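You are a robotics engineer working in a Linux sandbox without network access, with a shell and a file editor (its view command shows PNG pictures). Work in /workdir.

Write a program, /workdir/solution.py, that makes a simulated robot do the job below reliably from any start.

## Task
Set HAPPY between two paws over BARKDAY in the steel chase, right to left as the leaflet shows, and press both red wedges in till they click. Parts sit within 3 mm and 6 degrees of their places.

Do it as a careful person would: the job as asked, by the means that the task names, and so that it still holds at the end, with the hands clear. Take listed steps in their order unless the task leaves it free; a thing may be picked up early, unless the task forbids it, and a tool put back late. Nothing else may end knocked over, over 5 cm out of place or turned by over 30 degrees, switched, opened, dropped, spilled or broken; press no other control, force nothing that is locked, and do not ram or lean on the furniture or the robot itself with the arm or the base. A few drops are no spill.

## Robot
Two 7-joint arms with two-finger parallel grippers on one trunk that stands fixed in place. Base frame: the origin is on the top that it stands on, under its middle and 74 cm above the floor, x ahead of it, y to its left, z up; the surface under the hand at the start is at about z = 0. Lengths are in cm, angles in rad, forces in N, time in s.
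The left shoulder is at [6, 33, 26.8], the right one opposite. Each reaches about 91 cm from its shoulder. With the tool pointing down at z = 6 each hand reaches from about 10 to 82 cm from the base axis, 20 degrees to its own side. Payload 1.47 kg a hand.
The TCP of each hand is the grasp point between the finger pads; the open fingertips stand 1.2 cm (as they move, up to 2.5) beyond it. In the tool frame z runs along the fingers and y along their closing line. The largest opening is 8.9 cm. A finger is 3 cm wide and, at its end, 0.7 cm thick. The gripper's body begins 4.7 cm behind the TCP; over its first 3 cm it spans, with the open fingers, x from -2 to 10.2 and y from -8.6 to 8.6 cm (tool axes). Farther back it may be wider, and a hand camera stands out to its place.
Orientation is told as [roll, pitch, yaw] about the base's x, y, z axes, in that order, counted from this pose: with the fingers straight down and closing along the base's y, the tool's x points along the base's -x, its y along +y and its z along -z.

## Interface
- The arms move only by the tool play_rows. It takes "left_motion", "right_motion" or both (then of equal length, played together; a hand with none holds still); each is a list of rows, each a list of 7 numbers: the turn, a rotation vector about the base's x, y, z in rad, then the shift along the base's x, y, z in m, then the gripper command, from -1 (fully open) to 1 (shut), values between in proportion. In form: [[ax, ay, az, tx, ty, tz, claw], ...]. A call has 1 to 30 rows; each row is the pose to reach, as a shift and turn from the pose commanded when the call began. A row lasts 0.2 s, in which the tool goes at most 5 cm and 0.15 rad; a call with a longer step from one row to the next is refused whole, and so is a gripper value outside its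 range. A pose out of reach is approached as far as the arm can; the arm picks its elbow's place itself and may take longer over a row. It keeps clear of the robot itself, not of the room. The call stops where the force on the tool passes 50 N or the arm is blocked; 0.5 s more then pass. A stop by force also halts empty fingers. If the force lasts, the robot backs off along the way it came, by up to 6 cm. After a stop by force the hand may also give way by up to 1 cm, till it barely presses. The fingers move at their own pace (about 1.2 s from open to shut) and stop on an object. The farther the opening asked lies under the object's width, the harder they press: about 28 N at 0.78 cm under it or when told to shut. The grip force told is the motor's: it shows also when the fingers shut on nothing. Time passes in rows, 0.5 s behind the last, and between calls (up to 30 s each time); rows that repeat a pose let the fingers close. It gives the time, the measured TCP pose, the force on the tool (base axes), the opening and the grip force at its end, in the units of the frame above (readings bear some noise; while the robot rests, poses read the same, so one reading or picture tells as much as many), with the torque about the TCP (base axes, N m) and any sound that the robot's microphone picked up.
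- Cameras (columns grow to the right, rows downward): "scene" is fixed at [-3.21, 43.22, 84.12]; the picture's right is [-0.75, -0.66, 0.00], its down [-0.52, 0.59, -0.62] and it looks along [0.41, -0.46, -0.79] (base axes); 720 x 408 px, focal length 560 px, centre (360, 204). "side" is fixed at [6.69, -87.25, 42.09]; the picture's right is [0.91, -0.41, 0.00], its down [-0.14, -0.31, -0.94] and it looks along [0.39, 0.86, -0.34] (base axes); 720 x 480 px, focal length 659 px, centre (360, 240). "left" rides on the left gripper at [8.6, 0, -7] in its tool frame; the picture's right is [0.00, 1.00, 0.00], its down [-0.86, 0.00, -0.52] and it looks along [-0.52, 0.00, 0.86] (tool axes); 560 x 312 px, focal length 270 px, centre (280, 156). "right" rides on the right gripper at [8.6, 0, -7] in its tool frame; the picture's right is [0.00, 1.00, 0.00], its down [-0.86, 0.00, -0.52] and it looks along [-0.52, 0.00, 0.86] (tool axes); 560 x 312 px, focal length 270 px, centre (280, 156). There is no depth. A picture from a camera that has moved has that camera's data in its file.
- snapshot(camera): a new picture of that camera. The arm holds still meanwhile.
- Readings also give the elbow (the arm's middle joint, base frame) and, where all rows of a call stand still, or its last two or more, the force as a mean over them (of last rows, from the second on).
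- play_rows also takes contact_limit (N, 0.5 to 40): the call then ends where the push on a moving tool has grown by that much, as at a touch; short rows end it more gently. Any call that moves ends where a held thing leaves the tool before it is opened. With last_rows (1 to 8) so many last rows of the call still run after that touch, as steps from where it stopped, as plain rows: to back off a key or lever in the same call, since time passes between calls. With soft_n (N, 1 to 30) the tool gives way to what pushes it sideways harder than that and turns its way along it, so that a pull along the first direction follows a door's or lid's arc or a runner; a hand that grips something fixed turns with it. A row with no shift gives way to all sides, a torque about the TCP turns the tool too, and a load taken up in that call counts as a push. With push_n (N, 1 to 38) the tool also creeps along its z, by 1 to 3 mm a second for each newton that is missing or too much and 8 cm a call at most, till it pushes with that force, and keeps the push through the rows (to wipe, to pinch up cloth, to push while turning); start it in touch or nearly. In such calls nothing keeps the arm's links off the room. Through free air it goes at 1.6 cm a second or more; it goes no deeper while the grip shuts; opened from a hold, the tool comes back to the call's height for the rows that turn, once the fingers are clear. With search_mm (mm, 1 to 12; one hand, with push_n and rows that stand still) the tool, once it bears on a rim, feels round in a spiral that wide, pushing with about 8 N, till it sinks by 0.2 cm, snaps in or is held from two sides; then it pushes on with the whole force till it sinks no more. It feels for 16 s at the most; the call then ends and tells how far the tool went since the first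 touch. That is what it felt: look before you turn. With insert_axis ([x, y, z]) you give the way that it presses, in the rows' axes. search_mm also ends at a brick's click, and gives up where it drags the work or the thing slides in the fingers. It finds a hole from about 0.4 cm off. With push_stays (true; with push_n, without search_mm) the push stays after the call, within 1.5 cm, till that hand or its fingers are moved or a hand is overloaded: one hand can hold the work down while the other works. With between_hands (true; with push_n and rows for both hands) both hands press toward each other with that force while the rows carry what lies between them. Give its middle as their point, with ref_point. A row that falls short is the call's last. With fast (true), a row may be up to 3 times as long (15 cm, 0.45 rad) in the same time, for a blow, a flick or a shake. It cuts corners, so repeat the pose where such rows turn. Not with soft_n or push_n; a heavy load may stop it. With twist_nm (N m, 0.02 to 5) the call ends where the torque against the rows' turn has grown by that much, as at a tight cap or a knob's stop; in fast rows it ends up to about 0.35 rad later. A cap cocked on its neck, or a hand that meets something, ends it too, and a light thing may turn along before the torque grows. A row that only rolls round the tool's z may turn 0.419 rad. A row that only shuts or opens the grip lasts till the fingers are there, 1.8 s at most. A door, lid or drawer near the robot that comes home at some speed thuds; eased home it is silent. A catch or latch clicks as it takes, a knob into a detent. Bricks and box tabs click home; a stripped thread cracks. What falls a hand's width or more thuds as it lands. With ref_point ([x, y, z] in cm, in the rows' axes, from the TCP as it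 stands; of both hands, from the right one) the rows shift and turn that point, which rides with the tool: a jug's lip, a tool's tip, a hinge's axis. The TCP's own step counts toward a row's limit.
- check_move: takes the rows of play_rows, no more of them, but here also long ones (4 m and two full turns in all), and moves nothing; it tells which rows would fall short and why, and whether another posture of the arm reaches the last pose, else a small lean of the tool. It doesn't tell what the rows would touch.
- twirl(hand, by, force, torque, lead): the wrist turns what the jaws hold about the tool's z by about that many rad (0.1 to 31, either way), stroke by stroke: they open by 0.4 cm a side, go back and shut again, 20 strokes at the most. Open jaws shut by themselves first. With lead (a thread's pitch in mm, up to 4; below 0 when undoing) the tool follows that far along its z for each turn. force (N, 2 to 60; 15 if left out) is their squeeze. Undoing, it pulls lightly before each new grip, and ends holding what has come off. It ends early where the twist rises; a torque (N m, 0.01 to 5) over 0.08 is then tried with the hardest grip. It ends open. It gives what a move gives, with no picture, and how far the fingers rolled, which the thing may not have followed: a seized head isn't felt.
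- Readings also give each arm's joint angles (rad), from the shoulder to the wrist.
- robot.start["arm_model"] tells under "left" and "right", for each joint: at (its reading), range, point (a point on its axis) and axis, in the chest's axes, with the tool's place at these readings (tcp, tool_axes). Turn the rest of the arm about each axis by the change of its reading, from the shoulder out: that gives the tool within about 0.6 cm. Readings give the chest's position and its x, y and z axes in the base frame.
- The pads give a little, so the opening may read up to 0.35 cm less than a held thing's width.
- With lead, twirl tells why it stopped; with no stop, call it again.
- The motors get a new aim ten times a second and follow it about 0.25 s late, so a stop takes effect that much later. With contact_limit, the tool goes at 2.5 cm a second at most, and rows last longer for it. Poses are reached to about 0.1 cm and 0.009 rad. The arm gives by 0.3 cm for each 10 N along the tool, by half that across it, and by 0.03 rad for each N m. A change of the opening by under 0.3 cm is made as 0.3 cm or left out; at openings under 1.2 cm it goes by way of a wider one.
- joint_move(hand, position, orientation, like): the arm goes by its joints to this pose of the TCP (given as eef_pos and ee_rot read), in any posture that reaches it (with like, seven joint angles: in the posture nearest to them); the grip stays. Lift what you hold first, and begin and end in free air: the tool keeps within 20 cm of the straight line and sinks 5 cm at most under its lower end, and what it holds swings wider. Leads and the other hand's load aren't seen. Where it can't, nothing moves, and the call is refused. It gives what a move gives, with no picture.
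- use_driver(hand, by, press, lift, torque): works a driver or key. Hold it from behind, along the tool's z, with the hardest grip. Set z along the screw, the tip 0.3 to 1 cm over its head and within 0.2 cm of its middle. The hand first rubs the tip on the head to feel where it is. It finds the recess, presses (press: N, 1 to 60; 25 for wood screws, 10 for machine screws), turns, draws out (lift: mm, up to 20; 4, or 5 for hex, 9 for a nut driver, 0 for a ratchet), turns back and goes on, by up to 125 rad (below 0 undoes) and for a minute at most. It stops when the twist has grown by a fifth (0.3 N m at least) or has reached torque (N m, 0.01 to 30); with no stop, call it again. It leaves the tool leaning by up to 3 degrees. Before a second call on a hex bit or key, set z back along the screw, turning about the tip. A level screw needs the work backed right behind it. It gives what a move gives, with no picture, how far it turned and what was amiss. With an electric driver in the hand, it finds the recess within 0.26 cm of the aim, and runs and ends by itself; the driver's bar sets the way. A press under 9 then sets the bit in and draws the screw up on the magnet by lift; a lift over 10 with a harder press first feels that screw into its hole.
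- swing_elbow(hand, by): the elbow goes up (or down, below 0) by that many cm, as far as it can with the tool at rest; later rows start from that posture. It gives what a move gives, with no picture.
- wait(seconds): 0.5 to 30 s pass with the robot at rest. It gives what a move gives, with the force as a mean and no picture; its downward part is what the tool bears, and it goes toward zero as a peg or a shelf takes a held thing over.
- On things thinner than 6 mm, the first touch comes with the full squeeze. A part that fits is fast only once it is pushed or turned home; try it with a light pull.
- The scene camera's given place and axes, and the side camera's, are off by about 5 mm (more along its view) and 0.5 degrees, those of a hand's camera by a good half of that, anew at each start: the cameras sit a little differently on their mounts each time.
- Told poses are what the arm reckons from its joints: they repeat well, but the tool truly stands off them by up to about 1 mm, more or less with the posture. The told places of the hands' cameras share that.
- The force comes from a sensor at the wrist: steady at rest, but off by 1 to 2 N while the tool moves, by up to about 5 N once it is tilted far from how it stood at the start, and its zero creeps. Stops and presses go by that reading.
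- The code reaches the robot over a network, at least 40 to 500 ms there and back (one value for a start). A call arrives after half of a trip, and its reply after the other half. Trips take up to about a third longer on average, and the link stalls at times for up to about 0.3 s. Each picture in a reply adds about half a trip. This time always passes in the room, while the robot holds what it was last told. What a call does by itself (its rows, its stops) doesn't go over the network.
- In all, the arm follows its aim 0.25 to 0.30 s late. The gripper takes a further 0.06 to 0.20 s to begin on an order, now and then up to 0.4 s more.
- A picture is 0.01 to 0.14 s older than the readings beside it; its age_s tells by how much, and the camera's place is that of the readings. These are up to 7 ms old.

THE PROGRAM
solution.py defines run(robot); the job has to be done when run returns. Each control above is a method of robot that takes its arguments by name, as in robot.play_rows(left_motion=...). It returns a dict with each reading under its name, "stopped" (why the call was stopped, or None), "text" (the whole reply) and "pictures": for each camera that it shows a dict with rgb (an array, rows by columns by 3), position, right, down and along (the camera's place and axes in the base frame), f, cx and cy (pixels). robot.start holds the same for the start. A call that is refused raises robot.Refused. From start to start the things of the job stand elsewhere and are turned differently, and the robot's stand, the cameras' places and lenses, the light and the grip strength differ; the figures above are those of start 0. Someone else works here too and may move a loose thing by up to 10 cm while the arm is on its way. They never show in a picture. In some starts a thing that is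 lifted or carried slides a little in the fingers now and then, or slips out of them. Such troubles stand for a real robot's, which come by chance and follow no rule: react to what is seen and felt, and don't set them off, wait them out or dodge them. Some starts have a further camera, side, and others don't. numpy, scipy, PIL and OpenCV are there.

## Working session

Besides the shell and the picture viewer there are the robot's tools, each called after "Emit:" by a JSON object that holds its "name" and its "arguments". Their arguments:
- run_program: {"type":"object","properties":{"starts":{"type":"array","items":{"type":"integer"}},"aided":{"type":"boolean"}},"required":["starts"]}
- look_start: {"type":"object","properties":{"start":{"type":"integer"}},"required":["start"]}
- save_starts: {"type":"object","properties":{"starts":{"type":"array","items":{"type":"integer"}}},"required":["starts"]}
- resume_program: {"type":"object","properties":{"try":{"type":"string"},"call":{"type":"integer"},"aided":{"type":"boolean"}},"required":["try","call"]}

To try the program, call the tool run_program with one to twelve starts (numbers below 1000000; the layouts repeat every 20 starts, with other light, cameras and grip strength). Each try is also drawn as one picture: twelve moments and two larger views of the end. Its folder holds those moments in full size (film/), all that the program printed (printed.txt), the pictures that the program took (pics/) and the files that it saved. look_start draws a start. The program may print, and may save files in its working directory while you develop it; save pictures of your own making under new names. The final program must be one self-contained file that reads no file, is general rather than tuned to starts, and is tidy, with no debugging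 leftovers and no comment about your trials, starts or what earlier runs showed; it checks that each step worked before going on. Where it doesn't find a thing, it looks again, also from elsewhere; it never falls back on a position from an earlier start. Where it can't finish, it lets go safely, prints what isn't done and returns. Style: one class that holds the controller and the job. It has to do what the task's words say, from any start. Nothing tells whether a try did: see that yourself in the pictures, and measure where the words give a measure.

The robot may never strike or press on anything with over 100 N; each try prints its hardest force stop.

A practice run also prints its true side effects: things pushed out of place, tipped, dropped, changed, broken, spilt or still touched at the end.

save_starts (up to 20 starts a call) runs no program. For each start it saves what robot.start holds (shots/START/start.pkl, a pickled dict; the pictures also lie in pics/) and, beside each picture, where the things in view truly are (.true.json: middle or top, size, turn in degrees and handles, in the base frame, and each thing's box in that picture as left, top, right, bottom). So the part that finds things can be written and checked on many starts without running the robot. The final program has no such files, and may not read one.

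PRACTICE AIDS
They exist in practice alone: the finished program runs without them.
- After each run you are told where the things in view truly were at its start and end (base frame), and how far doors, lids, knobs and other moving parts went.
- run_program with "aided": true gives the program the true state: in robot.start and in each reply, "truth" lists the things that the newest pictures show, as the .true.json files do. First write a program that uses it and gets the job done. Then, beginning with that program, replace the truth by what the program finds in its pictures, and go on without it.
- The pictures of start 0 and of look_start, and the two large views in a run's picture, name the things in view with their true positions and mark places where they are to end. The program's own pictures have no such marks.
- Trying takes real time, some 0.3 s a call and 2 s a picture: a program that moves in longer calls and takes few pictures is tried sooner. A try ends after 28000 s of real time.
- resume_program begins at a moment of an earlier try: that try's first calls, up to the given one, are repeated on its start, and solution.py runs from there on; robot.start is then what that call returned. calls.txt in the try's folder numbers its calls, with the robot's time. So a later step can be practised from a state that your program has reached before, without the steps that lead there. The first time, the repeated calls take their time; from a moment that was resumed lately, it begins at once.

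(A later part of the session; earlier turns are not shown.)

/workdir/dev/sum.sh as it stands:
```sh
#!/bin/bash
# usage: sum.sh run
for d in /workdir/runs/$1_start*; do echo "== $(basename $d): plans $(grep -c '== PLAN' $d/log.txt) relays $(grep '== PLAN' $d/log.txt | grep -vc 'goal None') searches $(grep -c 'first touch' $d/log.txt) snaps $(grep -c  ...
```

```bash
cd /workdir && sed -n 790,1130p dev/main.py
```

```text
    def waypoint(self, pose, lift):
        """A polar stop near a pose: upright, at a height for carrying and well away from both columns."""
        spot = pose[:2, 3]
        for arm in self.arms.values():
            spot = arm.column + (spot - arm.column) * max(1, NEAREST / np.linalg.norm(spot - arm.column))
        stop = self.polar(self.hand, frame(*spot, max(pose[2, 3], CARRY_HEIGHT) + lift))
        stop[3] = self.polar(self.hand, pose)[3]
        return stop

    def way_to(self, goal):
        """Poses through free air to a goal: direct, or else upright and as low as is clear. None if there is no way."""
        ends, ways = [self.arm.aim, goal], []
        at_ends = self.clearance(self.hand, ends, self.arm.opening, self.load) - 0.1
        for lift in (None, 0, 4, 10, 18):
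            via = [] if lift is None else [self.waypoint(pose, lift) for pose in ends]
            poses = self.route([self.polar(self.hand, ends[0]), *via, self.polar(self.hand, goal)])
            ways.append((min(self.clearance(self.hand, poses, self.arm.opening, self.load), at_ends, 1.5), poses))
        for room, poses in sorted(ways, key=lambda way: -way[0]):
            if room >= min(at_ends, 0) and all(self.joints(self.hand, pose) is not None for pose in poses[2:-2:3]):
                reply = self.robot.check_move(**self.motion([*poses[::len(poses) // 29 + 1], goal]))
                if f"{self.hand} hand would fall short" not in reply:
                    return [*poses, goal]
        return None

    def travel(self, goal, way=None):
        way = way or self.way_to(goal)
        if way is None:
            raise RuntimeError("there is no clear way for the hand")
        self.play(way)
        self.settle()

    def feed(self, offset, limit, enough=0.0):
        """Moves gently by offset, easing off where it only rubs. Returns how far short a firm touch left it.

        A touch within enough of the end is taken as firm.
        """
        way = np.array(offset) / np.linalg.norm(offset)
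        left, idle = np.linalg.norm(offset), self.force
        for _ in range(5):
            start = self.arm.aim[:3, 3]
            if self.shift(way * left, step=0.2 if abs(way[2]) > 0.5 else 0.1, contact_limit=limit):
                return 0.0
            gone = way @ (self.arm.aim[:3, 3] - start)
            left -= gone
            if left < enough or gone < 0.06:
                break
            push = self.force - idle
            push[2] = 0
            self.shift(np.clip((push - way * (way @ push)) / SIDE_STIFFNESS, -0.2, 0.2))
        return left

    def set_opening(self, opening):
        self.arm.opening = opening
        self.play([self.arm.aim])

    def reset_posture(self):
        """Brings the working arm to its rest pose with the elbow straight up."""
        goal = self.rest_pose(self.hand)
        self.state = self.robot.joint_move(
            hand=self.hand, position=goal[:3, 3].tolist(), orientation=[0.0, 0.0, float(heading(goal))],
            like=self.joints(self.hand, goal).tolist())
        self.arm.aim = goal

    def park(self):
        self.rise()
        if apart(self.arm.aim, self.rest_pose(self.hand))[0] > 1:
            self.travel(self.rest_pose(self.hand))
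        if abs(self.state[f"{self.hand}_joint angles"][2]) > 0.15:
            self.reset_posture()

    def use(self, hand):
        """Makes a hand the working one; the other rests out of the way."""
        if hand != self.hand or abs(self.state[f"{hand}_joint angles"][2]) > 1.0:
            self.park()
        self.hand = hand

    def wake(self):
        for hand in SIDE:
            self.hand = hand
            values = self.polar(hand, self.arm.aim)
            self.rise(34)
            self.straight(self.unpolar(hand, [min(values[0], 32), values[1], self.arm.aim[2, 3], *values[3:]]))
        for hand in SIDE:
            self.hand = hand
            self.reset_posture()

    # ------------------------------------------------------------------ looking round

    @staticmethod
    def vantage(point, yaw, distance, pitch=0.31):
        """The pose of a hand whose camera has the point in the middle of what its fingers leave open."""
        ray = np.array([np.sin(0.31), 0, -np.cos(0.31)])
        return frame(*point, yaw, pitch) @ frame(*-(CAMERA_IN_HAND + distance * ray))

    def nearest_hand(self, point):
        return min(SIDE, key=lambda hand: np.linalg.norm(point[:2] - self.arms[hand].column))

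    def view_of(self, point, yaws, distance, pitches=(0.31, 0.0)):
        """A picture of a point by the working hand, from the first of the yaws that it can take."""
        for farther, yaw, pitch in product((0, 6, 12), yaws, pitches):
            pose = self.vantage(point, yaw, distance + farther, pitch)
            way = self.possible(self.hand, [pose], self.arm.opening + 2, self.load, 1.0) and self.way_to(pose)
            if way:
                self.travel(pose, way)
                view = self.look()
                self.map_table([view])
                return view
        return None

    def views_round(self, point):
        """Close pictures of a point from four sides and from above, with both hands if one cannot take them."""
        views, slanted = [], (-0.35, -0.1)
        for hand in sorted(SIDE, key=lambda hand: abs(self.polar(hand, frame(*point))[0] - 33)):
            self.use(hand)
            self.set_opening(FULL_OPENING)
            rounds = [(0.8, slanted), (2.35, slanted), (3.1, (0.31, 0.0)), (3.9, slanted), (5.5, slanted)]
            if self.polar(hand, self.arm.aim)[3] > np.pi:
                rounds.reverse()
            for twist, pitches in rounds:
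                yaw = self.polar(hand, frame(*point))[1] + twist
                views += filter(None, [self.view_of(point, (yaw, yaw + 0.35, yaw - 0.35), 19, pitches)])
            if len(views) >= len(rounds):
                break
        return views

    def broadside(self, pose):
        """Yaws of the working hand that lay a pose's x axis across the picture, or nearly; the best first."""
        twist = self.polar(self.hand, self.arm.aim)[3]
        sides = sorted((np.pi / 2, -np.pi / 2), key=lambda k: abs(self.polar(self.hand, pose @ frame(yaw=k))[3] - twist))
        return [heading(pose) + side + skew for skew in (0, 0.4, -0.4, 0.9, -0.9) for side in sides]

    def survey(self, fewest):
        """Finds the chase and the two cases from above, with more views for as long as one is missing."""
        views = self.overview = []
        for x, y in ((28, 13), (30, 26), (38, 8), (22, 4)):
            for hand in sorted(SIDE, key=lambda hand: hand != self.hand):
                self.use(hand)
                self.set_opening(FULL_OPENING)
                for yaw in (0, -0.7 * SIDE[hand], 0.7 * SIDE[hand]):
                    pose = frame(x, y * SIDE[hand], 38, yaw, 0.35)
                    way = self.possible(hand, [pose], FULL_OPENING) and self.way_to(pose)
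                    if way:
                        self.travel(pose, way)
                        break
                views.append(self.look())
            chase = self.match_chase(views, frame(*MAP_CENTRE), MAP_HALF)
            self.cases = self.match_cases(views)
            if chase.score > 0.7 and len(self.cases) == 2 and len(views) >= fewest:
                break
        if chase.score < 0.5:
            raise RuntimeError("the chase is not to be seen")
        self.chase = chase.pose
        self.mat_seen[:] = False
        self.map_table(views)

    def calibrate(self):
        """Finds how the working hand's camera really sits, from views of the chase from all round."""
        self.set_opening(4.0)
        shots = []
        start = self.polar(self.hand, self.chase)[1]
        rounds = [(0.6, 24, 0), (1.6, 17, 5), (2.6, 26, 0), (3.7, 17, 5), (4.7, 24, 0), (5.7, 17, 5)]
        if self.polar(self.hand, self.arm.aim)[3] > np.pi:
            rounds.reverse()
        for twist, distance, along in rounds:
            side = -np.sign(np.cos(start + twist - heading(self.chase)))
            point = apply(self.chase, [along * side, 0, CHASE_TOP])
            view = self.view_of(point, [start + twist + k for k in (0, 0.3, -0.3)], distance)
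            pose = view and self.spot_chase(view, self.chase, ROUGHLY_LEVEL)
            if pose is not None:
                shots.append((view, pose))
                self.chase = frame(*pose[:2, 3], yaw=heading(pose))
        if not self.solve_mount(shots):
            raise RuntimeError(f"the views of the {self.hand} camera do not agree")

    def solve_mount(self, shots):
        """Fits the camera's mount and one pose of the chase to all the shots; False if they disagree."""
        if len(shots) < 4:
            return False
        spread = np.array([0.3, 0.3, 0.3, 0.01, 0.01, 0.01])
        base, values = self.chase, np.zeros(9)
        poses = [pose for _, pose in shots]

        def chase(values):
            return base @ frame(values[6], values[7], yaw=values[8])

        def errors(values):
            mount, pose = frame(*values[:6]), chase(values)
            return np.concatenate([0.5 * self.misfit(view, pose, found, view.told @ mount)
                                   for (view, _), found in zip(shots, edges)] + [values[:6] / spread])

        for _ in range(3):
            edges = [[self.find_edges(view, pose, outline, 1.5) for outline in self.chase_outline]
                     for (view, _), pose in zip(shots, poses)]
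            values = least_squares(errors, values, x_scale=np.r_[spread, 0.3, 0.3, 0.01], max_nfev=60).x
            for view, _ in shots:
                view.pose = view.told @ frame(*values[:6])
            poses = [chase(values)] * len(shots)
        poses = [self.fit_chase(view, chase(values)) for view, _ in shots]
        if any(pose is None or apart(pose, chase(values))[0] > 0.12 for pose in poses):
            return False
        self.mounts[self.hand], self.chase = frame(*values[:6]), chase(values)
        return True

    def read_case(self, case):
        """The pieces in a case, row by row, from as many views as it takes to see all of it."""
        self.use(self.nearest_hand(case[:3, 3]))
        corners = apply(case, [[x, y, POCKET_FLOOR + TYPE_HEIGHT] for x in np.linspace(-9.8, 9.8, 7)
                               for y in (-4.4, 4.4)])
        hidden, pieces = np.ones(len(corners), bool), []
        for _ in range(3):
            view = self.view_of(corners[hidden].mean(axis=0), self.broadside(case), 24)
            if view is None:
                break
            yaws = np.radians([side + k for side in (0, 180) for k in (-4, 0, 4)])
            found = self.read(view, case @ frame(z=POCKET_FLOOR), CASE_HALF, yaws)
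            pieces += [new for new in found if all(apart(new.pose, piece.pose)[0] > 1.5 for piece in pieces)]
            pixels = self.project(view, corners).astype(np.float32)[None]
            hidden &= cv2.remap(view.layers["open"], pixels, None, cv2.INTER_LINEAR)[0] < 1
            if not hidden.any():
                break
        # Faces that look alike upside down stand the way that the others in their case do.
        ahead = sum((piece.pose[:3, 0] for piece in pieces if piece.name not in ALIKE_UPSIDE_DOWN), 0.1 * case[:3, 0])
        for piece in pieces:
            if piece.name in ALIKE_UPSIDE_DOWN and piece.pose[:3, 0] @ ahead < 0:
                piece.pose = piece.pose @ frame(yaw=np.pi)
        local = np.linalg.inv(case)
        return sorted(pieces, key=lambda piece: ((local @ piece.pose)[1, 3] < 0, (local @ piece.pose)[0, 3]))

    def take_stock(self):
        """Reads the cases and the chase anew. The piece last handled may lie askew, so it is left to the hunt."""
        stood, self.stock = [piece for piece in self.stock if self.on_mat(piece)], []
        order = sorted(range(len(self.cases)), key=lambda k: self.nearest_hand(self.cases[k][:3, 3]) != self.hand)
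        found = {k: self.read_case(self.cases[k]) for k in order}
        self.stock = [piece for k in sorted(found) for piece in found[k]]
        if self.handled.name:
            self.proof_read()
        self.stock = stood + [piece for piece in self.stock if piece.name != self.handled.name
                              or np.linalg.norm((piece.pose - self.handled.pose)[:2, 3]) > 3]

    @staticmethod
    def on_mat(piece):
        return piece.upright and piece.pose[2, 3] < 1.5

    def missing(self):
        """The sorts of which fewer are in stock than are still needed; the one last handled first."""
        needed = Counter(slot.name for slot in self.slots if slot.seen is None)
        short = needed - Counter(piece.name for piece in self.stock)
        return sorted(short, key=lambda name: name != self.handled.name)

    def hunt(self, name):
        """Looks closely where the last piece was handled, then wherever the survey showed the right colour."""
        last = np.r_[self.handled.pose[:2, 3], 2.0]
        places = self.haunts(self.overview, name, MAP_CENTRE, MAP_HALF)
        by_case = np.maximum(2.5 - self.gap_to(self.case_boxes(), places), 0)
        cost = np.linalg.norm(places - last, axis=1) + 12 * by_case + 3 * self.terrain[self.cells(places)]
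        places = np.vstack([last, places[np.argsort(cost)]])
        for _ in range(9):
            piece = self.recognise(self.views_round(places[0]), name, places[0])
            if piece:
                return piece
            places = places[np.abs(places - places[0]).max(axis=1) > 5]
            if not len(places):
                break
        raise RuntimeError(f"the {name} is not to be found")

    def find_chase(self, skip=0):
        """Looks the chase up again with the working hand, from farther away each time."""
        for distance in (26, 36, 42):
            view = self.view_of(self.chase[:3, 3], self.broadside(self.chase)[skip:], distance)
            pose = view and self.spot_chase(view, self.chase)
            if pose is not None:
                self.chase = pose
                return view
        raise RuntimeError("the chase is not to be found")

    def in_place(self, slot, pose):
        """Whether a piece stands in its slot: down in the channel, square, and up against its neighbour."""
        local = np.linalg.inv(self.chase @ slot.place) @ pose
        return abs(local[0, 3]) < 0.28 and abs(local[1, 3]) < 0.22 and abs(heading(local)) < 0.09

    def proof_read(self):
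        """Reads what stands in the chase. Returns whether all that was set is still in its place."""
        filled = [slot for slot in self.slots if slot.seen is not None]
        for slot in filled:
            slot.seen = slot.seen if slot.locked else None
        for skip in range(3):
            view, spare = self.find_chase(skip), []
            for piece in self.read(view, self.chase @ frame(z=CHANNEL_FLOOR), (CHANNEL_END, 3), (0, np.pi)):
                poses = [piece.pose] + [piece.pose @ frame(yaw=np.pi)] * (piece.name in ALIKE_UPSIDE_DOWN)
                places = [(slot, pose) for slot in self.slots for pose in poses
                          if slot.name == piece.name and self.in_place(slot, pose)]
                for slot, pose in places:
                    slot.seen = np.linalg.inv(self.chase) @ pose
                if not places:
                    spare.append(piece)
            if not spare and all(slot.seen is not None for slot in filled):
                return True
        taken = [self.chase @ slot.seen for slot in self.slots if slot.seen is not None]
        self.stock[:0] = [piece for piece in spare if all(apart(piece.pose, pose)[0] > 1 for pose in taken)]
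        return all(slot.seen is not None for slot in filled)

    # ------------------------------------------------------------------ planning

    def setting_grip(self, piece, flip):
        """The hand's pose in the frame of a piece that it sets: flush with its leading side, well off its foot."""
        return frame(piece.half[0] - FINGER_HALF_WIDTH - 0.15, 0, GRIP_ABOVE_FOOT + FINGERTIP - piece.half[2], flip)

    @staticmethod
    def above(pose, height=CARRY_HEIGHT):
        return frame(z=max(height - pose[2, 3], 2.5)) @ pose

    def outlook(self, slot, grip):
        """The pose over a slot, moved along the line till the camera sees the marks at the near end."""
        local = self.above(slot.place @ grip)
        side = -np.sign(local[0, 0])
        local[0, 3] = side * max(side * local[0, 3], 3.0)
        return self.chase @ local

    def can_take(self, hand, piece, grip, width):
        """Whether a hand can reach round a piece, and shut on it without catching another."""
        pose = piece.pose @ grip
        return (self.clearance(hand, [pose], width - 0.4, piece) > 0
                and self.possible(hand, [pose, self.above(pose)], width + PLAY, piece))

    def can_set(self, hand, piece, slot, grip):
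        seat = self.chase @ frame(-0.1) @ slot.place @ grip
        return self.possible(hand, [seat, frame(*-0.5 * self.chase[:3, 0]) @ seat, self.outlook(slot, grip)],
                             DEPTH + PLAY, piece)

    def plan_setting(self, piece, slot):
        """The best hand and grip that take a piece straight to its slot, or None."""
        def cost(plan):
            ends = np.array([self.polar(plan.hand, pose @ plan.grip) for pose in (piece.pose, self.chase @ slot.place)])
            strain = np.maximum(np.abs(ends[:, 3] - np.pi) - 2.4, 0).sum()
            return (ends[:, 0].max() / 8 + np.ptp(ends[:, 3]) + 3 * strain + (plan.hand != self.hand)
                    + 4 * self.tried[plan.kind])

        plans = [Record(hand=hand, kind=(hand, 1, sign), piece=piece, grip=self.setting_grip(piece, flip), width=DEPTH,
                        goal=None) for hand in SIDE for sign, flip in ((1, 0), (-1, np.pi))]
        for plan in sorted(plans, key=cost):
```

```bash
cd /workdir && sed -n 1130,1430p dev/main.py; cat dev/dbg.py
```

```text
        for plan in sorted(plans, key=cost):
            if self.can_take(plan.hand, piece, plan.grip, DEPTH) and self.can_set(plan.hand, piece, slot, plan.grip):
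                return plan
        return None

    def free_spots(self, piece):
        """Places on the bare mat that have room all round and lie well away from the robot; the best first."""
        room = cv2.distanceTransform(np.uint8(self.mat_seen), cv2.DIST_L2, 5)
        spots = np.array([(x, y, 1.0) for x in range(15, 56) for y in range(-54, 55)])
        room = np.minimum(room[self.cells(spots)], self.gap_to(self.solids(piece), spots))
        radius = np.min([np.linalg.norm(spots[:, :2] - arm.column, axis=1) for arm in self.arms.values()], axis=0)
        to_chase, to_piece, to_post = (np.linalg.norm(spots - pose[:3, 3], axis=1)
                                       for pose in (self.chase, piece.pose, frame()))
        cost = to_chase + 0.3 * to_piece + 2 * np.maximum(25 - to_post, 0) - 5 * np.minimum(room, 7)
        chosen = []
        for k in np.argsort(cost):
            if room[k] > 3.5 and radius[k] > NEAREST and all(np.linalg.norm(spots[k, :2] - s) > 3.5 for s in chosen):
                chosen.append(spots[k, :2])
        return chosen[:20]

    def landing(self, piece, grip, face):
        """The pose over the origin in which a held piece is let go, so that its face ends up (1), aside (0) or down.

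        Where the hand cannot lean far enough, the piece is left tipped a little and falls the rest of the way.
        """
        slack = 0.12 if piece.name == WEDGE else 0.33
        ups = [up @ grip[:3, :3] for up in (*np.eye(3), *-np.eye(3)) if up[2] == face]
        for level in sorted((-np.arctan2(x, z) for x, y, z in ups if abs(y) < 0.5), key=abs):
            lean = level + np.clip(np.clip(level, -0.53, 0.75) - level, -slack, slack)
            pose = frame(pitch=lean)
            pose[:3, :3] = pose[:3, :3] @ grip[:3, :3].T
            pose[2, 3] = np.abs(pose[2, :3]) @ piece.half
            if lean < 1 and apply(pose @ grip, self.hand_points(DEPTH))[:, 2].min() > 0.15:
                return pose
        return None

    def holds(self, piece, face):
        """The ways to take a piece as it lies and to leave it with its face as given, the plainest first."""
        hands = sorted(SIDE, key=lambda hand: self.polar(hand, piece.pose)[0])
        ways = [(lean, (hand, axis, sign)) for lean, axis, sign, hand in product(LEANS, (1, 0, 2), (1, -1), hands)
                if abs(piece.pose[2, axis]) < 0.6]
        for lean, kind in sorted(ways, key=lambda way: self.tried[way[1]]):
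            hand, axis, sign = kind
            x, y, z = sign * piece.pose[:3, axis]
            square = np.linalg.inv(piece.pose) @ frame(*piece.pose[:3, 3], np.arctan2(-x, y), roll=np.arcsin(z))
            for depth, shift in product((0.3, 0, -0.3, -0.5), (0, 0.3, -0.3, 0.7, -0.7)):
                grip, width = square @ frame(pitch=lean) @ frame(shift, 0, FINGERTIP - depth), 2 * piece.half[axis]
                landing = self.landing(piece, grip, face)
                if landing is not None and self.can_take(hand, piece, grip, width):
                    yield Record(hand=hand, kind=kind, piece=piece, grip=grip, width=width, landing=landing)
                    break

    def goals(self, piece, plans):
        """The plans with each of their goals on the mat that the hand can reach, the best spots first."""
        for spot, spin, plan in product(self.free_spots(piece) if plans else [], SPINS, plans):
            plan.goal = frame(*spot, yaw=heading(piece.pose @ plan.grip) + spin) @ plan.landing
            pose = plan.goal @ plan.grip
            if self.possible(plan.hand, [pose, self.above(pose)], plan.width + PLAY, piece, 0.1):
                yield plan

    def plan_relay(self, piece, slot):
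        """A way to stand a piece on the mat so that it can be set from there, or else to turn it toward that."""
        for plan in self.goals(piece, list(islice(self.holds(piece, 1), 8))):
            stood = self.piece(piece.name, frame(*plan.goal[:2, 3], piece.half[2], heading(plan.goal)))
            stock, self.stock = self.stock, self.others(piece)
            settable = self.plan_setting(stood, slot)
            self.stock = stock
            if settable:
                return plan
        for face in () if piece.upright else (0, -1):
            for plan in self.goals(piece, list(islice(self.holds(piece, face), 8))):
                return plan
        return None

    def others(self, piece):
        return [other for other in self.stock if other is not piece]

    def plan(self, slot):
        for piece in self.stock:
            if piece.name == slot.name:
                plan = self.plan_setting(piece, slot) or self.plan_relay(piece, slot)
                if plan:
                    return plan
        raise RuntimeError(f"no {slot.name} is within reach")

    # ------------------------------------------------------------------ handling a piece

    def holding(self):
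        return abs(self.opening - self.load.width) < 0.35

    def check_load(self):
        if not self.holding():
            raise RuntimeError(f"the {self.load.name} is no longer between the fingers")

    def pick(self, plan):
        piece = plan.piece
        self.tried[plan.kind] += 1
        self.use(plan.hand)
        self.arm.opening = plan.width + PLAY
        self.travel(self.above(piece.pose @ plan.grip))
        self.stock, self.handled, self.overview = self.others(piece), piece, []
        if piece.upright:
            seen = self.spot(self.look(), piece, piece.pose)
            if seen is None:
                raise RuntimeError(f"the {piece.name} is not where it was")
            piece.pose = seen
        self.straight(frame(z=2.2) @ piece.pose @ plan.grip, step=1.5)
        if self.feed([0, 0, -2.2], 5) > 0.15:
            raise RuntimeError(f"the fingers met something over the {piece.name}")
        self.set_opening(0)
        piece.width = plan.width if piece.upright else np.clip(self.opening, 1.3, 3.0)
        self.load, piece.grip = piece, plan.grip
        self.check_load()
        self.straight(self.above(self.arm.aim), step=1.2)
        self.check_load()

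    def release(self):
        piece, self.load = self.load, None
        piece.pose = self.arm.aim @ np.linalg.inv(piece.grip)
        self.set_opening(piece.width + PLAY)
        self.straight(self.above(self.arm.aim), step=1.5)
        self.settle()

    def put_down(self, goal):
        """Leaves the held piece on the mat. One that was not upright has to be looked at again."""
        piece = self.load
        self.travel(self.above(goal @ piece.grip))
        self.check_load()
        self.straight(frame(z=3.5) @ goal @ piece.grip)
        if self.feed([0, 0, -3.9], 3, enough=3.9) > 1.7:
            self.mat_seen[self.cells(goal[None, :3, 3])] = False
            raise RuntimeError("the spot on the mat is not free")
        self.release()
        piece.pose = goal
        if piece.upright:
            self.stock.insert(0, piece)

    def put_aside(self):
        """Leaves the held piece on the nearest free spot that its grip allows."""
        piece = self.load
        piece.pose = self.arm.aim @ np.linalg.inv(piece.grip)
        for face in (1, 0, -1):
            plan = Record(hand=self.hand, grip=piece.grip, width=piece.width,
                          landing=self.landing(piece, piece.grip, face))
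            if plan.landing is not None and next(self.goals(piece, [plan]), None):
                self.put_down(plan.goal)
                return
        raise RuntimeError("there is no free spot on the mat")

    def insert(self, slot):
        """Lowers the held piece into the channel, tight against its neighbour, and checks that it stands there."""
        piece = self.load
        self.travel(self.outlook(slot, piece.grip))
        view = self.look()
        self.check_load()
        pose = self.fit_chase(view, self.chase)
        if pose is None or apart(pose, self.chase)[0] > 1:
            raise RuntimeError("the chase is not where it was")
        self.chase = pose

        along, gap = self.chase[:3, 0], 0.5
        seat = self.chase @ frame(-gap) @ slot.place @ piece.grip
        self.straight(frame(z=3.2) @ seat, step=1.2)
        self.check_load()
        if slot.name == WEDGE:
            # It fills all the room that is left, so it is brought up to the line before it goes down.
            self.feed([0, 0, -1.8], 4, enough=1.8)
            self.feed(along * (gap + 0.5), 3, enough=gap + 0.5)
        self.sink(seat[2, 3])
        if slot.name != WEDGE:
            self.shift([0, 0, 0.06])
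            self.feed(along * (gap + 0.8), 4, enough=0.92)
        self.check_load()
        self.release()

        seen = self.spot(self.look(), piece, self.chase @ slot.place)
        if seen is None or not self.in_place(slot, seen):
            raise RuntimeError(f"the {piece.name} is not seen in its place")
        slot.seen = np.linalg.inv(self.chase) @ seen

    def sink(self, height):
        """Lowers the held piece till the hand is at the height of its seat, feeling for the channel if it catches."""
        high = self.feed([0, 0, height - 0.4 - self.arm.aim[2, 3]], 6, enough=0.75) - 0.4
        if 0.45 < high < 1.8:
            self.play([self.arm.aim] * 2, push_n=9, search_mm=4)
        elif not -0.35 < high < 1.8:
            raise RuntimeError(f"the {self.load.name} does not find the floor of the channel")

    def lock(self, slot):
        """Presses a wedge down with the shut fingertips till it clicks."""
        self.slot, top = slot, CHANNEL_FLOOR + WEDGE_HEIGHT + FINGERTIP
        options = [(hand, frame(slot.place[0, 3] - back, slot.place[1, 3], top, yaw))
                   for back, yaws in ((0.25, (np.pi / 2, -np.pi / 2)), (1.1, (0, np.pi)))
                   for hand in sorted(SIDE, key=lambda hand: hand != self.hand) for yaw in yaws]
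        for hand, local in options:
            if self.possible(hand, [self.chase @ frame(z=0.4) @ local, self.above(self.chase @ local)], 0):
                break
        else:
            raise RuntimeError("a wedge is out of reach")
        self.use(hand)
        if not self.proof_read():
            raise RuntimeError("the lines are not as they were set")
        self.arm.opening = 0
        self.travel(self.above(self.chase @ local))
        self.straight(frame(z=1.2) @ self.chase @ local)
        idle = self.force
        self.feed([0, 0, -1.6], 3, enough=1.6)
        for _ in range(20):
            push = self.force - idle
            if push[2] > 42 or (slot.locked and push[2] > 10):
                break
            self.shift([*np.clip(0.7 * push[:2] / SIDE_STIFFNESS, -0.1, 0.1), -0.15 if push[2] < 25 else -0.1])
        self.rise()
        self.set_opening(4.0)
        if not slot.locked:
            raise RuntimeError("a wedge did not click")

    # ------------------------------------------------------------------ the job

    def round_up(self):
        """Finds the pieces that have strayed and stands them face up on the mat."""
        for _ in range(8):
            names = self.missing()
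            if not names:
                return
            piece = self.hunt(names[0])
            self.stock.insert(0, piece)
            if piece.name in names and not self.on_mat(piece):
                plan = self.plan_relay(piece, next(slot for slot in self.open_slots() if slot.name == piece.name))
                if plan is None:
                    raise RuntimeError(f"the {piece.name} lies where the fingers cannot take it")
                self.pick(plan)
                self.put_down(plan.goal)
        raise RuntimeError("a piece will not stand face up")

    def fill(self, slot):
        """Brings a piece to a slot, by way of the mat if no single grip will do."""
        self.slot, slot.locked = slot, False
        for _ in range(3):
            plan = self.plan(slot)
            self.pick(plan)
            if plan.goal is None:
                self.insert(slot)
                self.tried.clear()
                return
            self.put_down(plan.goal)
        raise RuntimeError(f"no grip takes the {slot.name} to its place")

    def open_slots(self):
        return [slot for slot in self.slots if slot.seen is None or (slot.name == WEDGE and not slot.locked)]

    def free_hand(self):
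        """Gets the working hand empty and clear of the table."""
        if self.load and not self.holding():
            self.load.pose, self.load = self.measured(), None
        if not self.load and self.arm.opening == 0:
            self.set_opening(min(max(self.opening, DEPTH) + PLAY, FULL_OPENING))
        self.rise()
        if self.load:
            self.find_chase()
            self.put_aside()

    def get_bearings(self, attempt):
        self.survey(min(2 + 2 * attempt, 8))
        for hand in sorted(SIDE, key=lambda hand: hand != self.hand):
            if hand not in self.mounts:
                self.use(hand)
                self.calibrate()
        self.take_stock()

    def compose(self):
        """Sets and locks whatever is still open. Returns whether the chase then reads right."""
        self.round_up()
        for slot in self.slots:
            if slot.seen is None:
                self.fill(slot)
            if slot.name == WEDGE and not slot.locked:
                self.lock(slot)
        return self.proof_read()

    def work(self):
        self.wake()
        for attempt in range(ATTEMPTS):
            try:
                self.free_hand()
                self.get_bearings(attempt)
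                if self.compose():
                    break
            except (RuntimeError, self.robot.Refused) as trouble:
                print(f"Taking stock again: {trouble}")
        self.park()
        for slot in self.open_slots():
            print(f"Not done: the {slot.name} in line {1 if slot.place[1, 3] > 0 else 2}")


def run(robot):
    Typesetter(robot).work()


import pickle, sys, traceback, time
np.set_printoptions(precision=2, suppress=True, linewidth=200)
_log = open("log.txt", "w")
def _say(*a):
    print(*a, file=_log, flush=True)
def _xyy(p): return np.r_[p[:3, 3], np.degrees(heading(p))]
class _Spy:
    def __init__(s, robot):
        s.r, s.start, s.Refused, s.n, s.k, s.t, s.prev = robot, robot.start, robot.Refused, 0, 0, None, {}
    def __getattr__(s, name):
        def call(**kw):
            o = getattr(s.r, name)(**kw); s.k += 1; t = s.t; h = t.hand
            who = [f.name for f in traceback.extract_stack()[:-1] if f.name in vars(Typesetter) and f.name not in ("play", "work", "look")]
            who = ">".join(who[-3:])
            if name == "snapshot":
                s.n += 1; c = kw["camera"]
                keep = {k: getattr(t, k) for k in ("mounts", "chase", "cases", "stock", "slots", "load", "mat_seen", "terrain", "handled")}
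                pickle.dump({"pic": dict(o["pictures"][c]), "truth": o.get("truth"), "hand": c, "who": who, "self": keep,
                             "last": {k: v for k, v in t.state.items() if k not in ("pictures", "arm_model", "truth")}}, open(f"{s.n:03d}.pkl", "wb"))
                _say(f"#{s.k} PIC {s.n:03d} {c} {who}")
            elif name == "check_move":
                if "short" in o["text"]: _say(f"#{s.k} CHECK {who}", len(list(kw.values())[0]), o["text"][-230:])
            else:
                extra = [l[:150] for l in o["text"].split("\n") if not l.startswith(("left_", "right_", "chest", "time")) and "joints allow" not in l and "row's line" not in l]
                _say(f"#{s.k} {o['time']} {h[0]} {who}", np.array(o[h + "_eef_pos"]), np.array(o[h + "_ee_rot"]), "F", o[h + "_ft_force"], "op", o[h + "_opening"],
                     "j3", round(o[h + "_joint angles"][2], 1), "TOUCH" if "row's line" in o["text"] else "", *extra)
            return o
        return call
def _wrap(name):
    f = getattr(Typesetter, name)
    def g(self, *a, **k):
        if name == "pick":
            q = a[0]; lean = lambda p: np.round(self.polar(q.hand, p @ q.grip)[[0, 3, 4, 5]], 2)
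            _say("== PLAN", q.piece.name, q.kind, "from", _xyy(q.piece.pose), "up", q.piece.pose[2, :3], lean(q.piece.pose), "goal", *([None] if q.goal is None else [_xyy(q.goal), "up", q.goal[2, :3], lean(q.goal)]))
        out = f(self, *a, **k)
        if name == "recognise": _say("== SEEK", a[1], "at", a[2], len(a[0]), "views ->", out and (out.name, round(float(out.score), 2), _xyy(out.pose), "up", out.pose[2, :3], out.upright))
        if name == "spot": _say("   spot", None if out is None else _xyy(np.linalg.inv(a[2]) @ out))
        if name == "read": _say("   read", " ".join(f"{p.name}:{p.score:.2f}/{p.fit:.2f}" for p in out))
        if name == "proof_read": _say("   proof", out, [None if x.seen is None else (round(float(x.seen[0, 3] - x.place[0, 3]), 2), round(float(x.seen[1, 3] - x.place[1, 3]), 2)) for x in self.slots])
        if name == "fit_chase": _say("   chase", None if out is None else _xyy(np.linalg.inv(a[1]) @ out))
        if name == "feed": _say("   feed left", round(out, 2))
        if name == "survey": _say("   survey", _xyy(self.chase), [_xyy(c) for c in self.cases])
        if name == "solve_mount": _say("   mount", out, self.mounts.get(self.hand, np.eye(4))[:3, 3])
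        return out
    setattr(Typesetter, name, g)
for _n in ("pick", "recognise", "spot", "fit_chase", "feed", "read", "proof_read", "survey", "solve_mount"):
    _wrap(_n)
_print = print
def print(*a, **k):
    _print(*a, **k)
    if "file" not in k: _print("!!", *a, file=_log, flush=True)
def run(robot):
    spy = _Spy(robot); t = Typesetter(spy); spy.t = t
    try:
        t.work()
    except Exception:
        _say(traceback.format_exc()); print("ENDED:", traceback.format_exc().split("\n")[-2][:200], "| open", len(t.open_slots()))
        for c in (t.hand, "scene", "side"):
            try: t.look(c)
            except Exception: pass
```

```bash
cd /workdir && dev/sum.sh 019 20
```

```text
== 019_start22: plans 20 relays 2 searches 0 snaps 2
288:!! Taking stock again: stopped in row 20 (right hand): the held thing left the tool; the commanded pose is now the measured one
547:!! Taking stock again: the lines are not as they were set
== 019_start23: plans 25 relays 7 searches 0 snaps 2
205:!! Taking stock again: the P is no longer between the fingers
623:!! Taking stock again: the wedge is not seen in its place
833:!! Taking stock again: the arm fell short
836:!! Taking stock again: the arm fell short
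== 019_start24: plans 25 relays 9 searches 0 snaps 2
430:!! Taking stock again: there is no clear way for the hand
673:!! Taking stock again: the arm fell short
676:!! Taking stock again: the arm fell short
755:!! Taking stock again: the arm fell short
758:!! Taking stock again: the arm fell short
== 019_start28: plans 20 relays 4 searches 1 snaps 2
== 019_start32: plans 25 relays 9 searches 0 snaps 2
== 019_start33: plans 18 relays 2 searches 0 snaps 2
```

```bash
cd /workdir && grep -n -B7 '^!!' runs/019_start24/log.txt | cut -c1-330
```

```text
423-   spot [-0.03 -0.02  0.   -0.03]
424-== PLAN K ('right', 1, -1) from [ 14.65  20.21   3.56 -71.47] up [0. 0. 1.] [53.65  0.49  0.    0.  ] goal [ 34.    -8.     1.17 -71.47] up [0. 0. 1.] [37.42  1.17  0.    0.  ]
425-#341 CHECK pick>travel>way_to 29 would fall short: row 28, 29 (row 28: the arm would meet the other arm; short by 0.6 cm and 0.052 rad; no clear posture reaches the last pose from here; it does with the tool turned by [-0.087, 0.244, 0.0] rad about the base axes)
426-#342 CHECK pick>travel>way_to 17 d would fall short: row 16, 17 (row 16: the arm would meet the other arm; short by 0.6 cm and 0.0 rad; no clear posture reaches the last pose from here; it does with the tool turned by [-0.087, 0.244, 0.0] rad about the base axes)
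427-#343 CHECK pick>travel>way_to 18 d would fall short: row 17, 18 (row 17: the arm would meet the other arm; short by 0.7 cm and 0.0 rad; no clear posture reaches the last pose from here; it does with the tool turned by [-0.087, 0.244, 0.0] rad about the base axes)
428-#344 CHECK pick>travel>way_to 19  hand would fall short: row 19 (row 19: the arm would meet the other arm; short by 1.0 cm and 0.0 rad; no clear posture reaches the last pose from here; it does with the tool turned by [-0.087, 0.244, 0.0] rad about the base axes)
429-#345 CHECK pick>travel>way_to 22 would fall short: row 21, 22 (row 21: the arm would meet the other arm; short by 4.7 cm and 0.017 rad; no clear posture reaches the last pose from here; it does with the tool turned by [-0.087, 0.244, 0.0] rad about the base axes)
430:!! Taking stock again: there is no clear way for the hand
--
666-#541 1042.9 l lock>shift>straight [ 20.61 -22.59   5.17] [ 0.01  0.   -3.09] F [-0.2, 2.8, 15.6] op 0.0 j3 0.8 
667-#542 1044.0 l lock>shift>straight [ 20.61 -22.57   5.17] [ 0.01  0.   -3.09] F [0.6, 2.7, 16.8] op 0.0 j3 0.8 
668-#543 1045.1 l lock>shift>straight [ 20.61 -22.57   5.16] [ 0.01  0.   -3.09] F [-0.2, 3.3, 20.0] op 0.0 j3 0.8 
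669-#544 1046.2 l lock>shift>straight [ 20.61 -22.54   5.16] [ 0.02  0.   -3.09] F [-0.2, 1.8, 20.9] op 0.0 j3 0.8 
670-#545 1047.2 l lock>shift>straight [ 20.61 -22.54   5.16] [ 0.02  0.   -3.09] F [-0.3, 3.5, 24.6] op 0.0 j3 0.8 
671-#546 1048.3 l lock>shift>straight [ 20.61 -22.54   5.16] [ 0.02  0.   -3.09] F [0.6, 2.9, 25.7] op 0.0 j3 0.8 
672-#547 1049.4 l lock>shift>straight [ 20.61 -22.53   5.16] [ 0.02  0.   -3.09] F [0.7, 0.1, 26.2] op 0.0 j3 0.8 
673:!! Taking stock again: the arm fell short
674-#548 1051.8 l free_hand>set_opening [ 20.54 -22.55   5.35] [ 0.02  0.   -3.09] F [0.0, -0.1, 4.1] op 3.52 j3 0.8 
675-#549 1053.4 l rise>shift>straight [ 20.55 -21.79   8.82] [ 0.   -0.   -3.09] F [0.1, 0.3, 0.3] op 3.48 j3 0.9 
676:!! Taking stock again: the arm fell short
--
748-#630 1223.7 l lock>shift>straight [ 20.51 -22.46   5.34] [ 0.01  0.   -3.09] F [-0.5, 1.2, 15.1] op 0.0 j3 2.2 
749-#631 1224.7 l lock>shift>straight [ 20.51 -22.46   5.34] [ 0.01  0.   -3.09] F [-1.0, 2.3, 17.1] op 0.0 j3 2.2 
750-#632 1225.8 l lock>shift>straight [ 20.51 -22.45   5.34] [ 0.01  0.   -3.09] F [-0.6, 2.3, 20.0] op 0.0 j3 2.2 
751-#633 1226.9 l lock>shift>straight [ 20.51 -22.45   5.34] [ 0.01  0.   -3.09] F [0.3, 1.7, 21.0] op 0.0 j3 2.2 
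752-#634 1227.9 l lock>shift>straight [ 20.51 -22.45   5.33] [ 0.01  0.   -3.09] F [-0.6, 3.8, 24.8] op 0.0 j3 2.2 
753-#635 1229.1 l lock>shift>straight [ 20.51 -22.44   5.33] [ 0.02  0.   -3.09] F [-0.3, 2.0, 25.4] op 0.0 j3 2.2 
754-#636 1230.2 l lock>shift>straight [ 20.52 -22.5    5.34] [ 0.02  0.01 -3.09] F [0.6, 0.1, 27.5] op 0.0 j3 2.2  heard: snap
755:!! Taking stock again: the arm fell short
756-#637 1232.7 l free_hand>set_opening [ 20.48 -22.55   5.56] [ 0.02  0.   -3.09] F [-0.4, -0.3, 4.1] op 3.52 j3 2.2 
757-#638 1234.3 l rise>shift>straight [ 20.17 -21.86   8.74] [ 0.    0.   -3.09] F [0.3, 0.4, 0.6] op 3.48 j3 2.1 
758:!! Taking stock again: the arm fell short
```

```bash
cd /workdir && sed -n 640,665p runs/019_start24/log.txt | cut -c1-230; echo ...; sed -n 728,747p runs/019_start24/log.txt | cut -c1-230;  sed -n 756,775p runs/019_start24/log.txt | cut -c1-230; tail -5 runs/019_start24/log.txt | cut -c1-250; sed -n 540,552p runs/019_start24/calls.txt | cut -c1-400
```

```text
   feed left 0.0
#521 1009.0 l feed>shift>straight [ 20.55 -22.9    5.87] [0.   0.   1.61] F [0.2, -1.7, 0.2] op 2.52 j3 2.6 TOUCH
   feed left 0.24
#522 1011.6 l feed>shift>straight [ 20.61 -22.96   4.55] [ 0.   -0.    1.61] F [0.1, -1.0, 1.5] op 2.52 j3 2.6 TOUCH
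   feed left 0.58
#523 1012.9 l insert>release>set_opening [ 20.61 -22.95   4.54] [ 0.   -0.    1.61] F [0.1, 0.4, 0.4] op 3.52 j3 2.6 
#524 1014.6 l insert>release>straight [ 20.62 -22.96  10.5 ] [ 0.   -0.    1.61] F [0.3, 0.3, 0.1] op 3.52 j3 2.6 
#525 PIC 075 left compose>fill>insert
   read wedge:0.96/0.74 paw:0.91/1.00
   spot [-0.02 -0.02  0.    0.4 ]
#527 1020.8 l use>park>travel [30.7  36.7  33.99] [ 0.01 -0.   -2.99] F [0.2, 0.4, 0.3] op 3.52 j3 2.6 
#528 1024.8 l use>park>reset_posture [30.75 36.72 33.94] [-0.   -0.   -2.99] F [0.4, 0.2, 0.1] op 3.52 j3 0.0 
#530 1029.9 l find_chase>view_of>travel [ 22.02 -14.78  17.72] [ 0.   0.  -3.1] F [0.3, 0.3, 0.4] op 3.52 j3 1.1 
#531 PIC 076 left proof_read>find_chase>view_of
   chase [-0.05  0.08  0.    0.7 ]
   read A:0.96/1.00 Y:0.95/1.00 Y:0.95/1.00 paw:0.94/1.00 H:0.94/1.00 B:0.94/1.00 R:0.94/1.00 K:0.93/1.00 A:0.93/1.00 A:0.93/1.00 D:0.93/1.00 paw:0.92/1.00 P:0.90/1.00 wedge:0.90/1.00 P:0.89/1.00
   proof True [(0.03, -0.02), (0.02, -0.01), (0.01, -0.02), (-0.0, -0.03), (-0.01, -0.03), (-0.06, -0.04), (-0.07, -0.05), (0.02, -0.03), (0.03, -0.0), (-0.01, -0.03), (-0.0, -0.02), (0.0, -0.03), (-0.0, -0.02), (-0.01, 0.01), (-0
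#533 1032.6 l compose>lock>travel [ 20.6  -22.52  10.5 ] [ 0.    0.   -3.09] F [0.2, 0.6, 0.4] op 0.0 j3 0.9 
#534 1033.9 l compose>lock>straight [ 20.54 -22.52   6.44] [ 0.    0.   -3.09] F [0.3, 0.5, 0.2] op 0.0 j3 0.9 
#535 1036.4 l feed>shift>straight [ 20.61 -22.57   5.18] [ 0.    0.   -3.09] F [0.3, 0.4, 0.7] op 0.0 j3 0.8 TOUCH
   feed left 0.33
#536 1037.5 l lock>shift>straight [ 20.61 -22.57   5.17] [ 0.    0.   -3.09] F [0.2, 0.7, 2.9] op 0.0 j3 0.8 
#537 1038.6 l lock>shift>straight [ 20.61 -22.58   5.17] [ 0.    0.   -3.09] F [0.9, 1.4, 6.0] op 0.0 j3 0.8 
#538 1039.6 l lock>shift>straight [ 20.61 -22.57   5.17] [ 0.    0.   -3.09] F [0.2, 1.3, 7.5] op 0.0 j3 0.8 
#539 1040.7 l lock>shift>straight [ 20.61 -22.59   5.17] [ 0.01  0.   -3.09] F [-0.1, 2.5, 11.0] op 0.0 j3 0.8 
#540 1041.8 l lock>shift>straight [ 20.61 -22.59   5.17] [ 0.01  0.   -3.09] F [0.7, 2.4, 12.4] op 0.0 j3 0.8 
...
#614 1201.6 r find_chase>view_of>travel [ 16.81 -14.79  16.75] [ 0.    0.31 -3.09] F [0.3, -0.4, 0.1] op 8.88 j3 0.8 
#615 PIC 087 right proof_read>find_chase>view_of
   chase [-0.1   0.18  0.   -0.02]
   read A:0.94/1.00 A:0.94/1.00 wedge:0.94/1.00 D:0.93/1.00 H:0.93/1.00 Y:0.93/1.00 A:0.93/1.00 B:0.93/1.00 Y:0.93/1.00 R:0.92/1.00 K:0.92/1.00 paw:0.92/1.00 paw:0.91/1.00 P:0.89/1.00 P:0.87/1.00
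   proof True [(0.02, -0.01), (0.02, -0.0), (0.02, -0.01), (0.03, -0.02), (0.03, -0.03), (0.02, -0.04), (0.02, -0.03), (0.01, -0.01), (0.02, 0.02), (-0.02, -0.02), (-0.01, 0.02), (-0.0, -0.0), (0.01, 0.01), (-0.0, 0.04), (-0.0, 0.
#617 1206.0 r use>park>travel [ 30.18 -39.47  34.04] [0.   0.   2.88] F [0.1, 0.1, 0.1] op 8.88 j3 -0.1 
#619 1211.1 l find_chase>view_of>travel [ 21.92 -14.66  17.72] [-0.01 -0.   -3.09] F [0.1, 0.5, 0.5] op 8.88 j3 1.8 
#620 PIC 088 left proof_read>find_chase>view_of
   chase [-0.19  0.17  0.   -0.16]
   read A:0.95/0.98 H:0.94/1.00 Y:0.94/1.00 paw:0.94/1.00 Y:0.94/1.00 A:0.93/0.98 R:0.93/1.00 A:0.93/1.00 K:0.92/0.97 wedge:0.91/1.00 B:0.91/1.00 paw:0.91/1.00 P:0.90/1.00 D:0.89/1.00 P:0.89/0.98
   proof True [(0.03, -0.01), (0.02, -0.01), (0.0, -0.03), (-0.01, -0.03), (-0.02, -0.04), (-0.04, -0.06), (-0.06, -0.05), (0.02, -0.04), (0.02, -0.02), (-0.02, -0.04), (-0.03, -0.04), (-0.03, -0.05), (-0.05, -0.04), (-0.07, -0.02
#622 1213.6 l compose>lock>travel [ 20.5  -22.6   10.52] [ 0.    0.   -3.09] F [0.3, 0.6, 0.5] op 0.0 j3 2.1 
#623 1214.9 l compose>lock>straight [ 20.45 -22.56   6.41] [ 0.    0.   -3.09] F [0.3, 0.3, 0.5] op 0.0 j3 2.2 
#624 1217.2 l feed>shift>straight [ 20.51 -22.61   5.38] [ 0.    0.   -3.09] F [0.4, 0.6, 0.9] op 0.0 j3 2.2 TOUCH
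   feed left 0.53
#625 1218.3 l lock>shift>straight [ 20.51 -22.48   5.35] [ 0.    0.   -3.09] F [0.1, 0.7, 3.1] op 0.0 j3 2.2 
#626 1219.3 l lock>shift>straight [ 20.51 -22.53   5.36] [ 0.    0.   -3.09] F [-0.8, 2.1, 6.9] op 0.0 j3 2.2 
#627 1220.4 l lock>shift>straight [ 20.51 -22.51   5.35] [ 0.    0.   -3.09] F [-0.3, 2.4, 8.1] op 0.0 j3 2.2 
#628 1221.5 l lock>shift>straight [ 20.51 -22.49   5.35] [ 0.    0.   -3.09] F [0.1, 2.1, 11.1] op 0.0 j3 2.2 
#629 1222.6 l lock>shift>straight [ 20.51 -22.47   5.34] [ 0.01  0.   -3.09] F [-0.9, 1.7, 12.4] op 0.0 j3 2.2 
#637 1232.7 l free_hand>set_opening [ 20.48 -22.55   5.56] [ 0.02  0.   -3.09] F [-0.4, -0.3, 4.1] op 3.52 j3 2.2 
#638 1234.3 l rise>shift>straight [ 20.17 -21.86   8.74] [ 0.    0.   -3.09] F [0.3, 0.4, 0.6] op 3.48 j3 2.1 
!! Taking stock again: the arm fell short
#639 1235.6 l rise>shift>straight [ 20.2  -21.83  10.48] [ 0.    0.   -3.09] F [0.3, 0.6, 0.3] op 3.48 j3 2.1 
#641 1241.3 l use>park>travel [30.73 36.81 34.03] [-0.  0. -3.] F [0.1, 0.6, 0.4] op 3.48 j3 0.1 
#642 1243.0 l get_bearings>survey>set_opening [30.72 36.79 34.01] [-0.  0. -3.] F [0.1, 0.5, 0.4] op 8.84 j3 0.1 
#644 1249.0 l get_bearings>survey>travel [28.84 19.89 36.8 ] [0.   0.25 0.91] F [0.8, 0.3, 0.8] op 8.84 j3 -0.2 
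#645 1251.9 l get_bearings>survey>travel [28.01 13.   37.95] [0.   0.35 0.  ] F [0.1, 0.5, 0.6] op 8.84 j3 -0.3 
#646 PIC 089 left get_bearings>survey
#648 1258.1 l use>park>travel [29.99 30.22 35.08] [0.   0.1  2.37] F [0.2, 0.2, 0.8] op 8.84 j3 -0.0 
#649 1261.0 l use>park>travel [30.75 36.72 34.  ] [-0. -0. -3.] F [0.5, 0.5, 0.7] op 8.84 j3 0.1 
#650 1261.9 r get_bearings>survey>set_opening [ 30.16 -39.43  34.03] [0.   0.   2.88] F [0.4, 0.2, -0.2] op 8.88 j3 -0.1 
#652 1268.0 r get_bearings>survey>travel [ 28.67 -21.26  36.76] [-0.    0.24 -1.02] F [0.3, -0.3, -0.3] op 8.88 j3 -0.3 
#653 1271.0 r get_bearings>survey>travel [ 27.97 -12.99  38.  ] [0.   0.35 0.01] F [-0.2, 0.2, -0.3] op 8.88 j3 -0.5 
#654 PIC 090 right get_bearings>survey
#655 1275.2 r get_bearings>survey>set_opening [ 27.97 -13.01  38.  ] [0.   0.35 0.  ] F [-0.2, 0.2, -0.2] op 8.88 j3 -0.5 
#657 1281.1 r get_bearings>survey>travel [ 28.99 -19.3   38.02] [-0.    0.35 -2.68] F [-0.3, -0.3, -0.7] op 8.88 j3 0.2 
#658 1286.8 r get_bearings>survey>travel [ 29.95 -25.57  38.  ] [-0.    0.35  0.86] F [-0.1, 0.0, -0.8] op 8.88 j3 0.8 
#659 1288.1 r get_bearings>survey>travel [ 29.97 -25.99  37.99] [-0.    0.35  0.7 ] F [0.1, 0.3, -0.6] op 8.88 j3 0.8 
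#660 PIC 091 right get_bearings>survey
#765 PIC 105 left proof_read>find_chase>view_of
   chase [ 0.01 -0.02  0.    0.03]
   read Y:0.96/1.00 A:0.95/1.00 paw:0.94/1.00 R:0.94/1.00 Y:0.94/1.00 A:0.94/1.00 H:0.93/1.00 K:0.93/0.97 A:0.93/1.00 B:0.93/1.00 D:0.92/1.00 wedge:0.91/1.00 wedge:0.90/1.00 paw:0.90/1.00 P:0.89/1.00 P:0.89/1.00
   proof True [(0.04, -0.02), (0.03, -0.01), (0.02, -0.03), (0.01, -0.02), (0.01, -0.02), (-0.0, -0.02), (-0.01, 0.0), (0.03, -0.02), (0.03, 0.0), (-0.0, -0.03), (-0.0, -0.0), (-0.01, -0.03), (0.0, -0.03), (-0.02, -0.01), (-0.13, 0.03), (-0.13, -0.01
#767 1493.7 l park>travel [30.68 36.76 34.01] [-0.    0.   -2.99] F [0.6, 0.4, 0.9] op 4.0 j3 -0.0 
540 1041.8 s play_rows
541 1042.9 s play_rows
542 1044.0 s play_rows
543 1045.1 s play_rows
544 1046.2 s play_rows
545 1047.2 s play_rows
546 1048.3 s play_rows
547 1049.4 s play_rows
548 1051.8 s play_rows
549 1053.4 s play_rows
550 1054.7 s play_rows
551 1056.4 s play_rows
552 1056.8 s check_move
```

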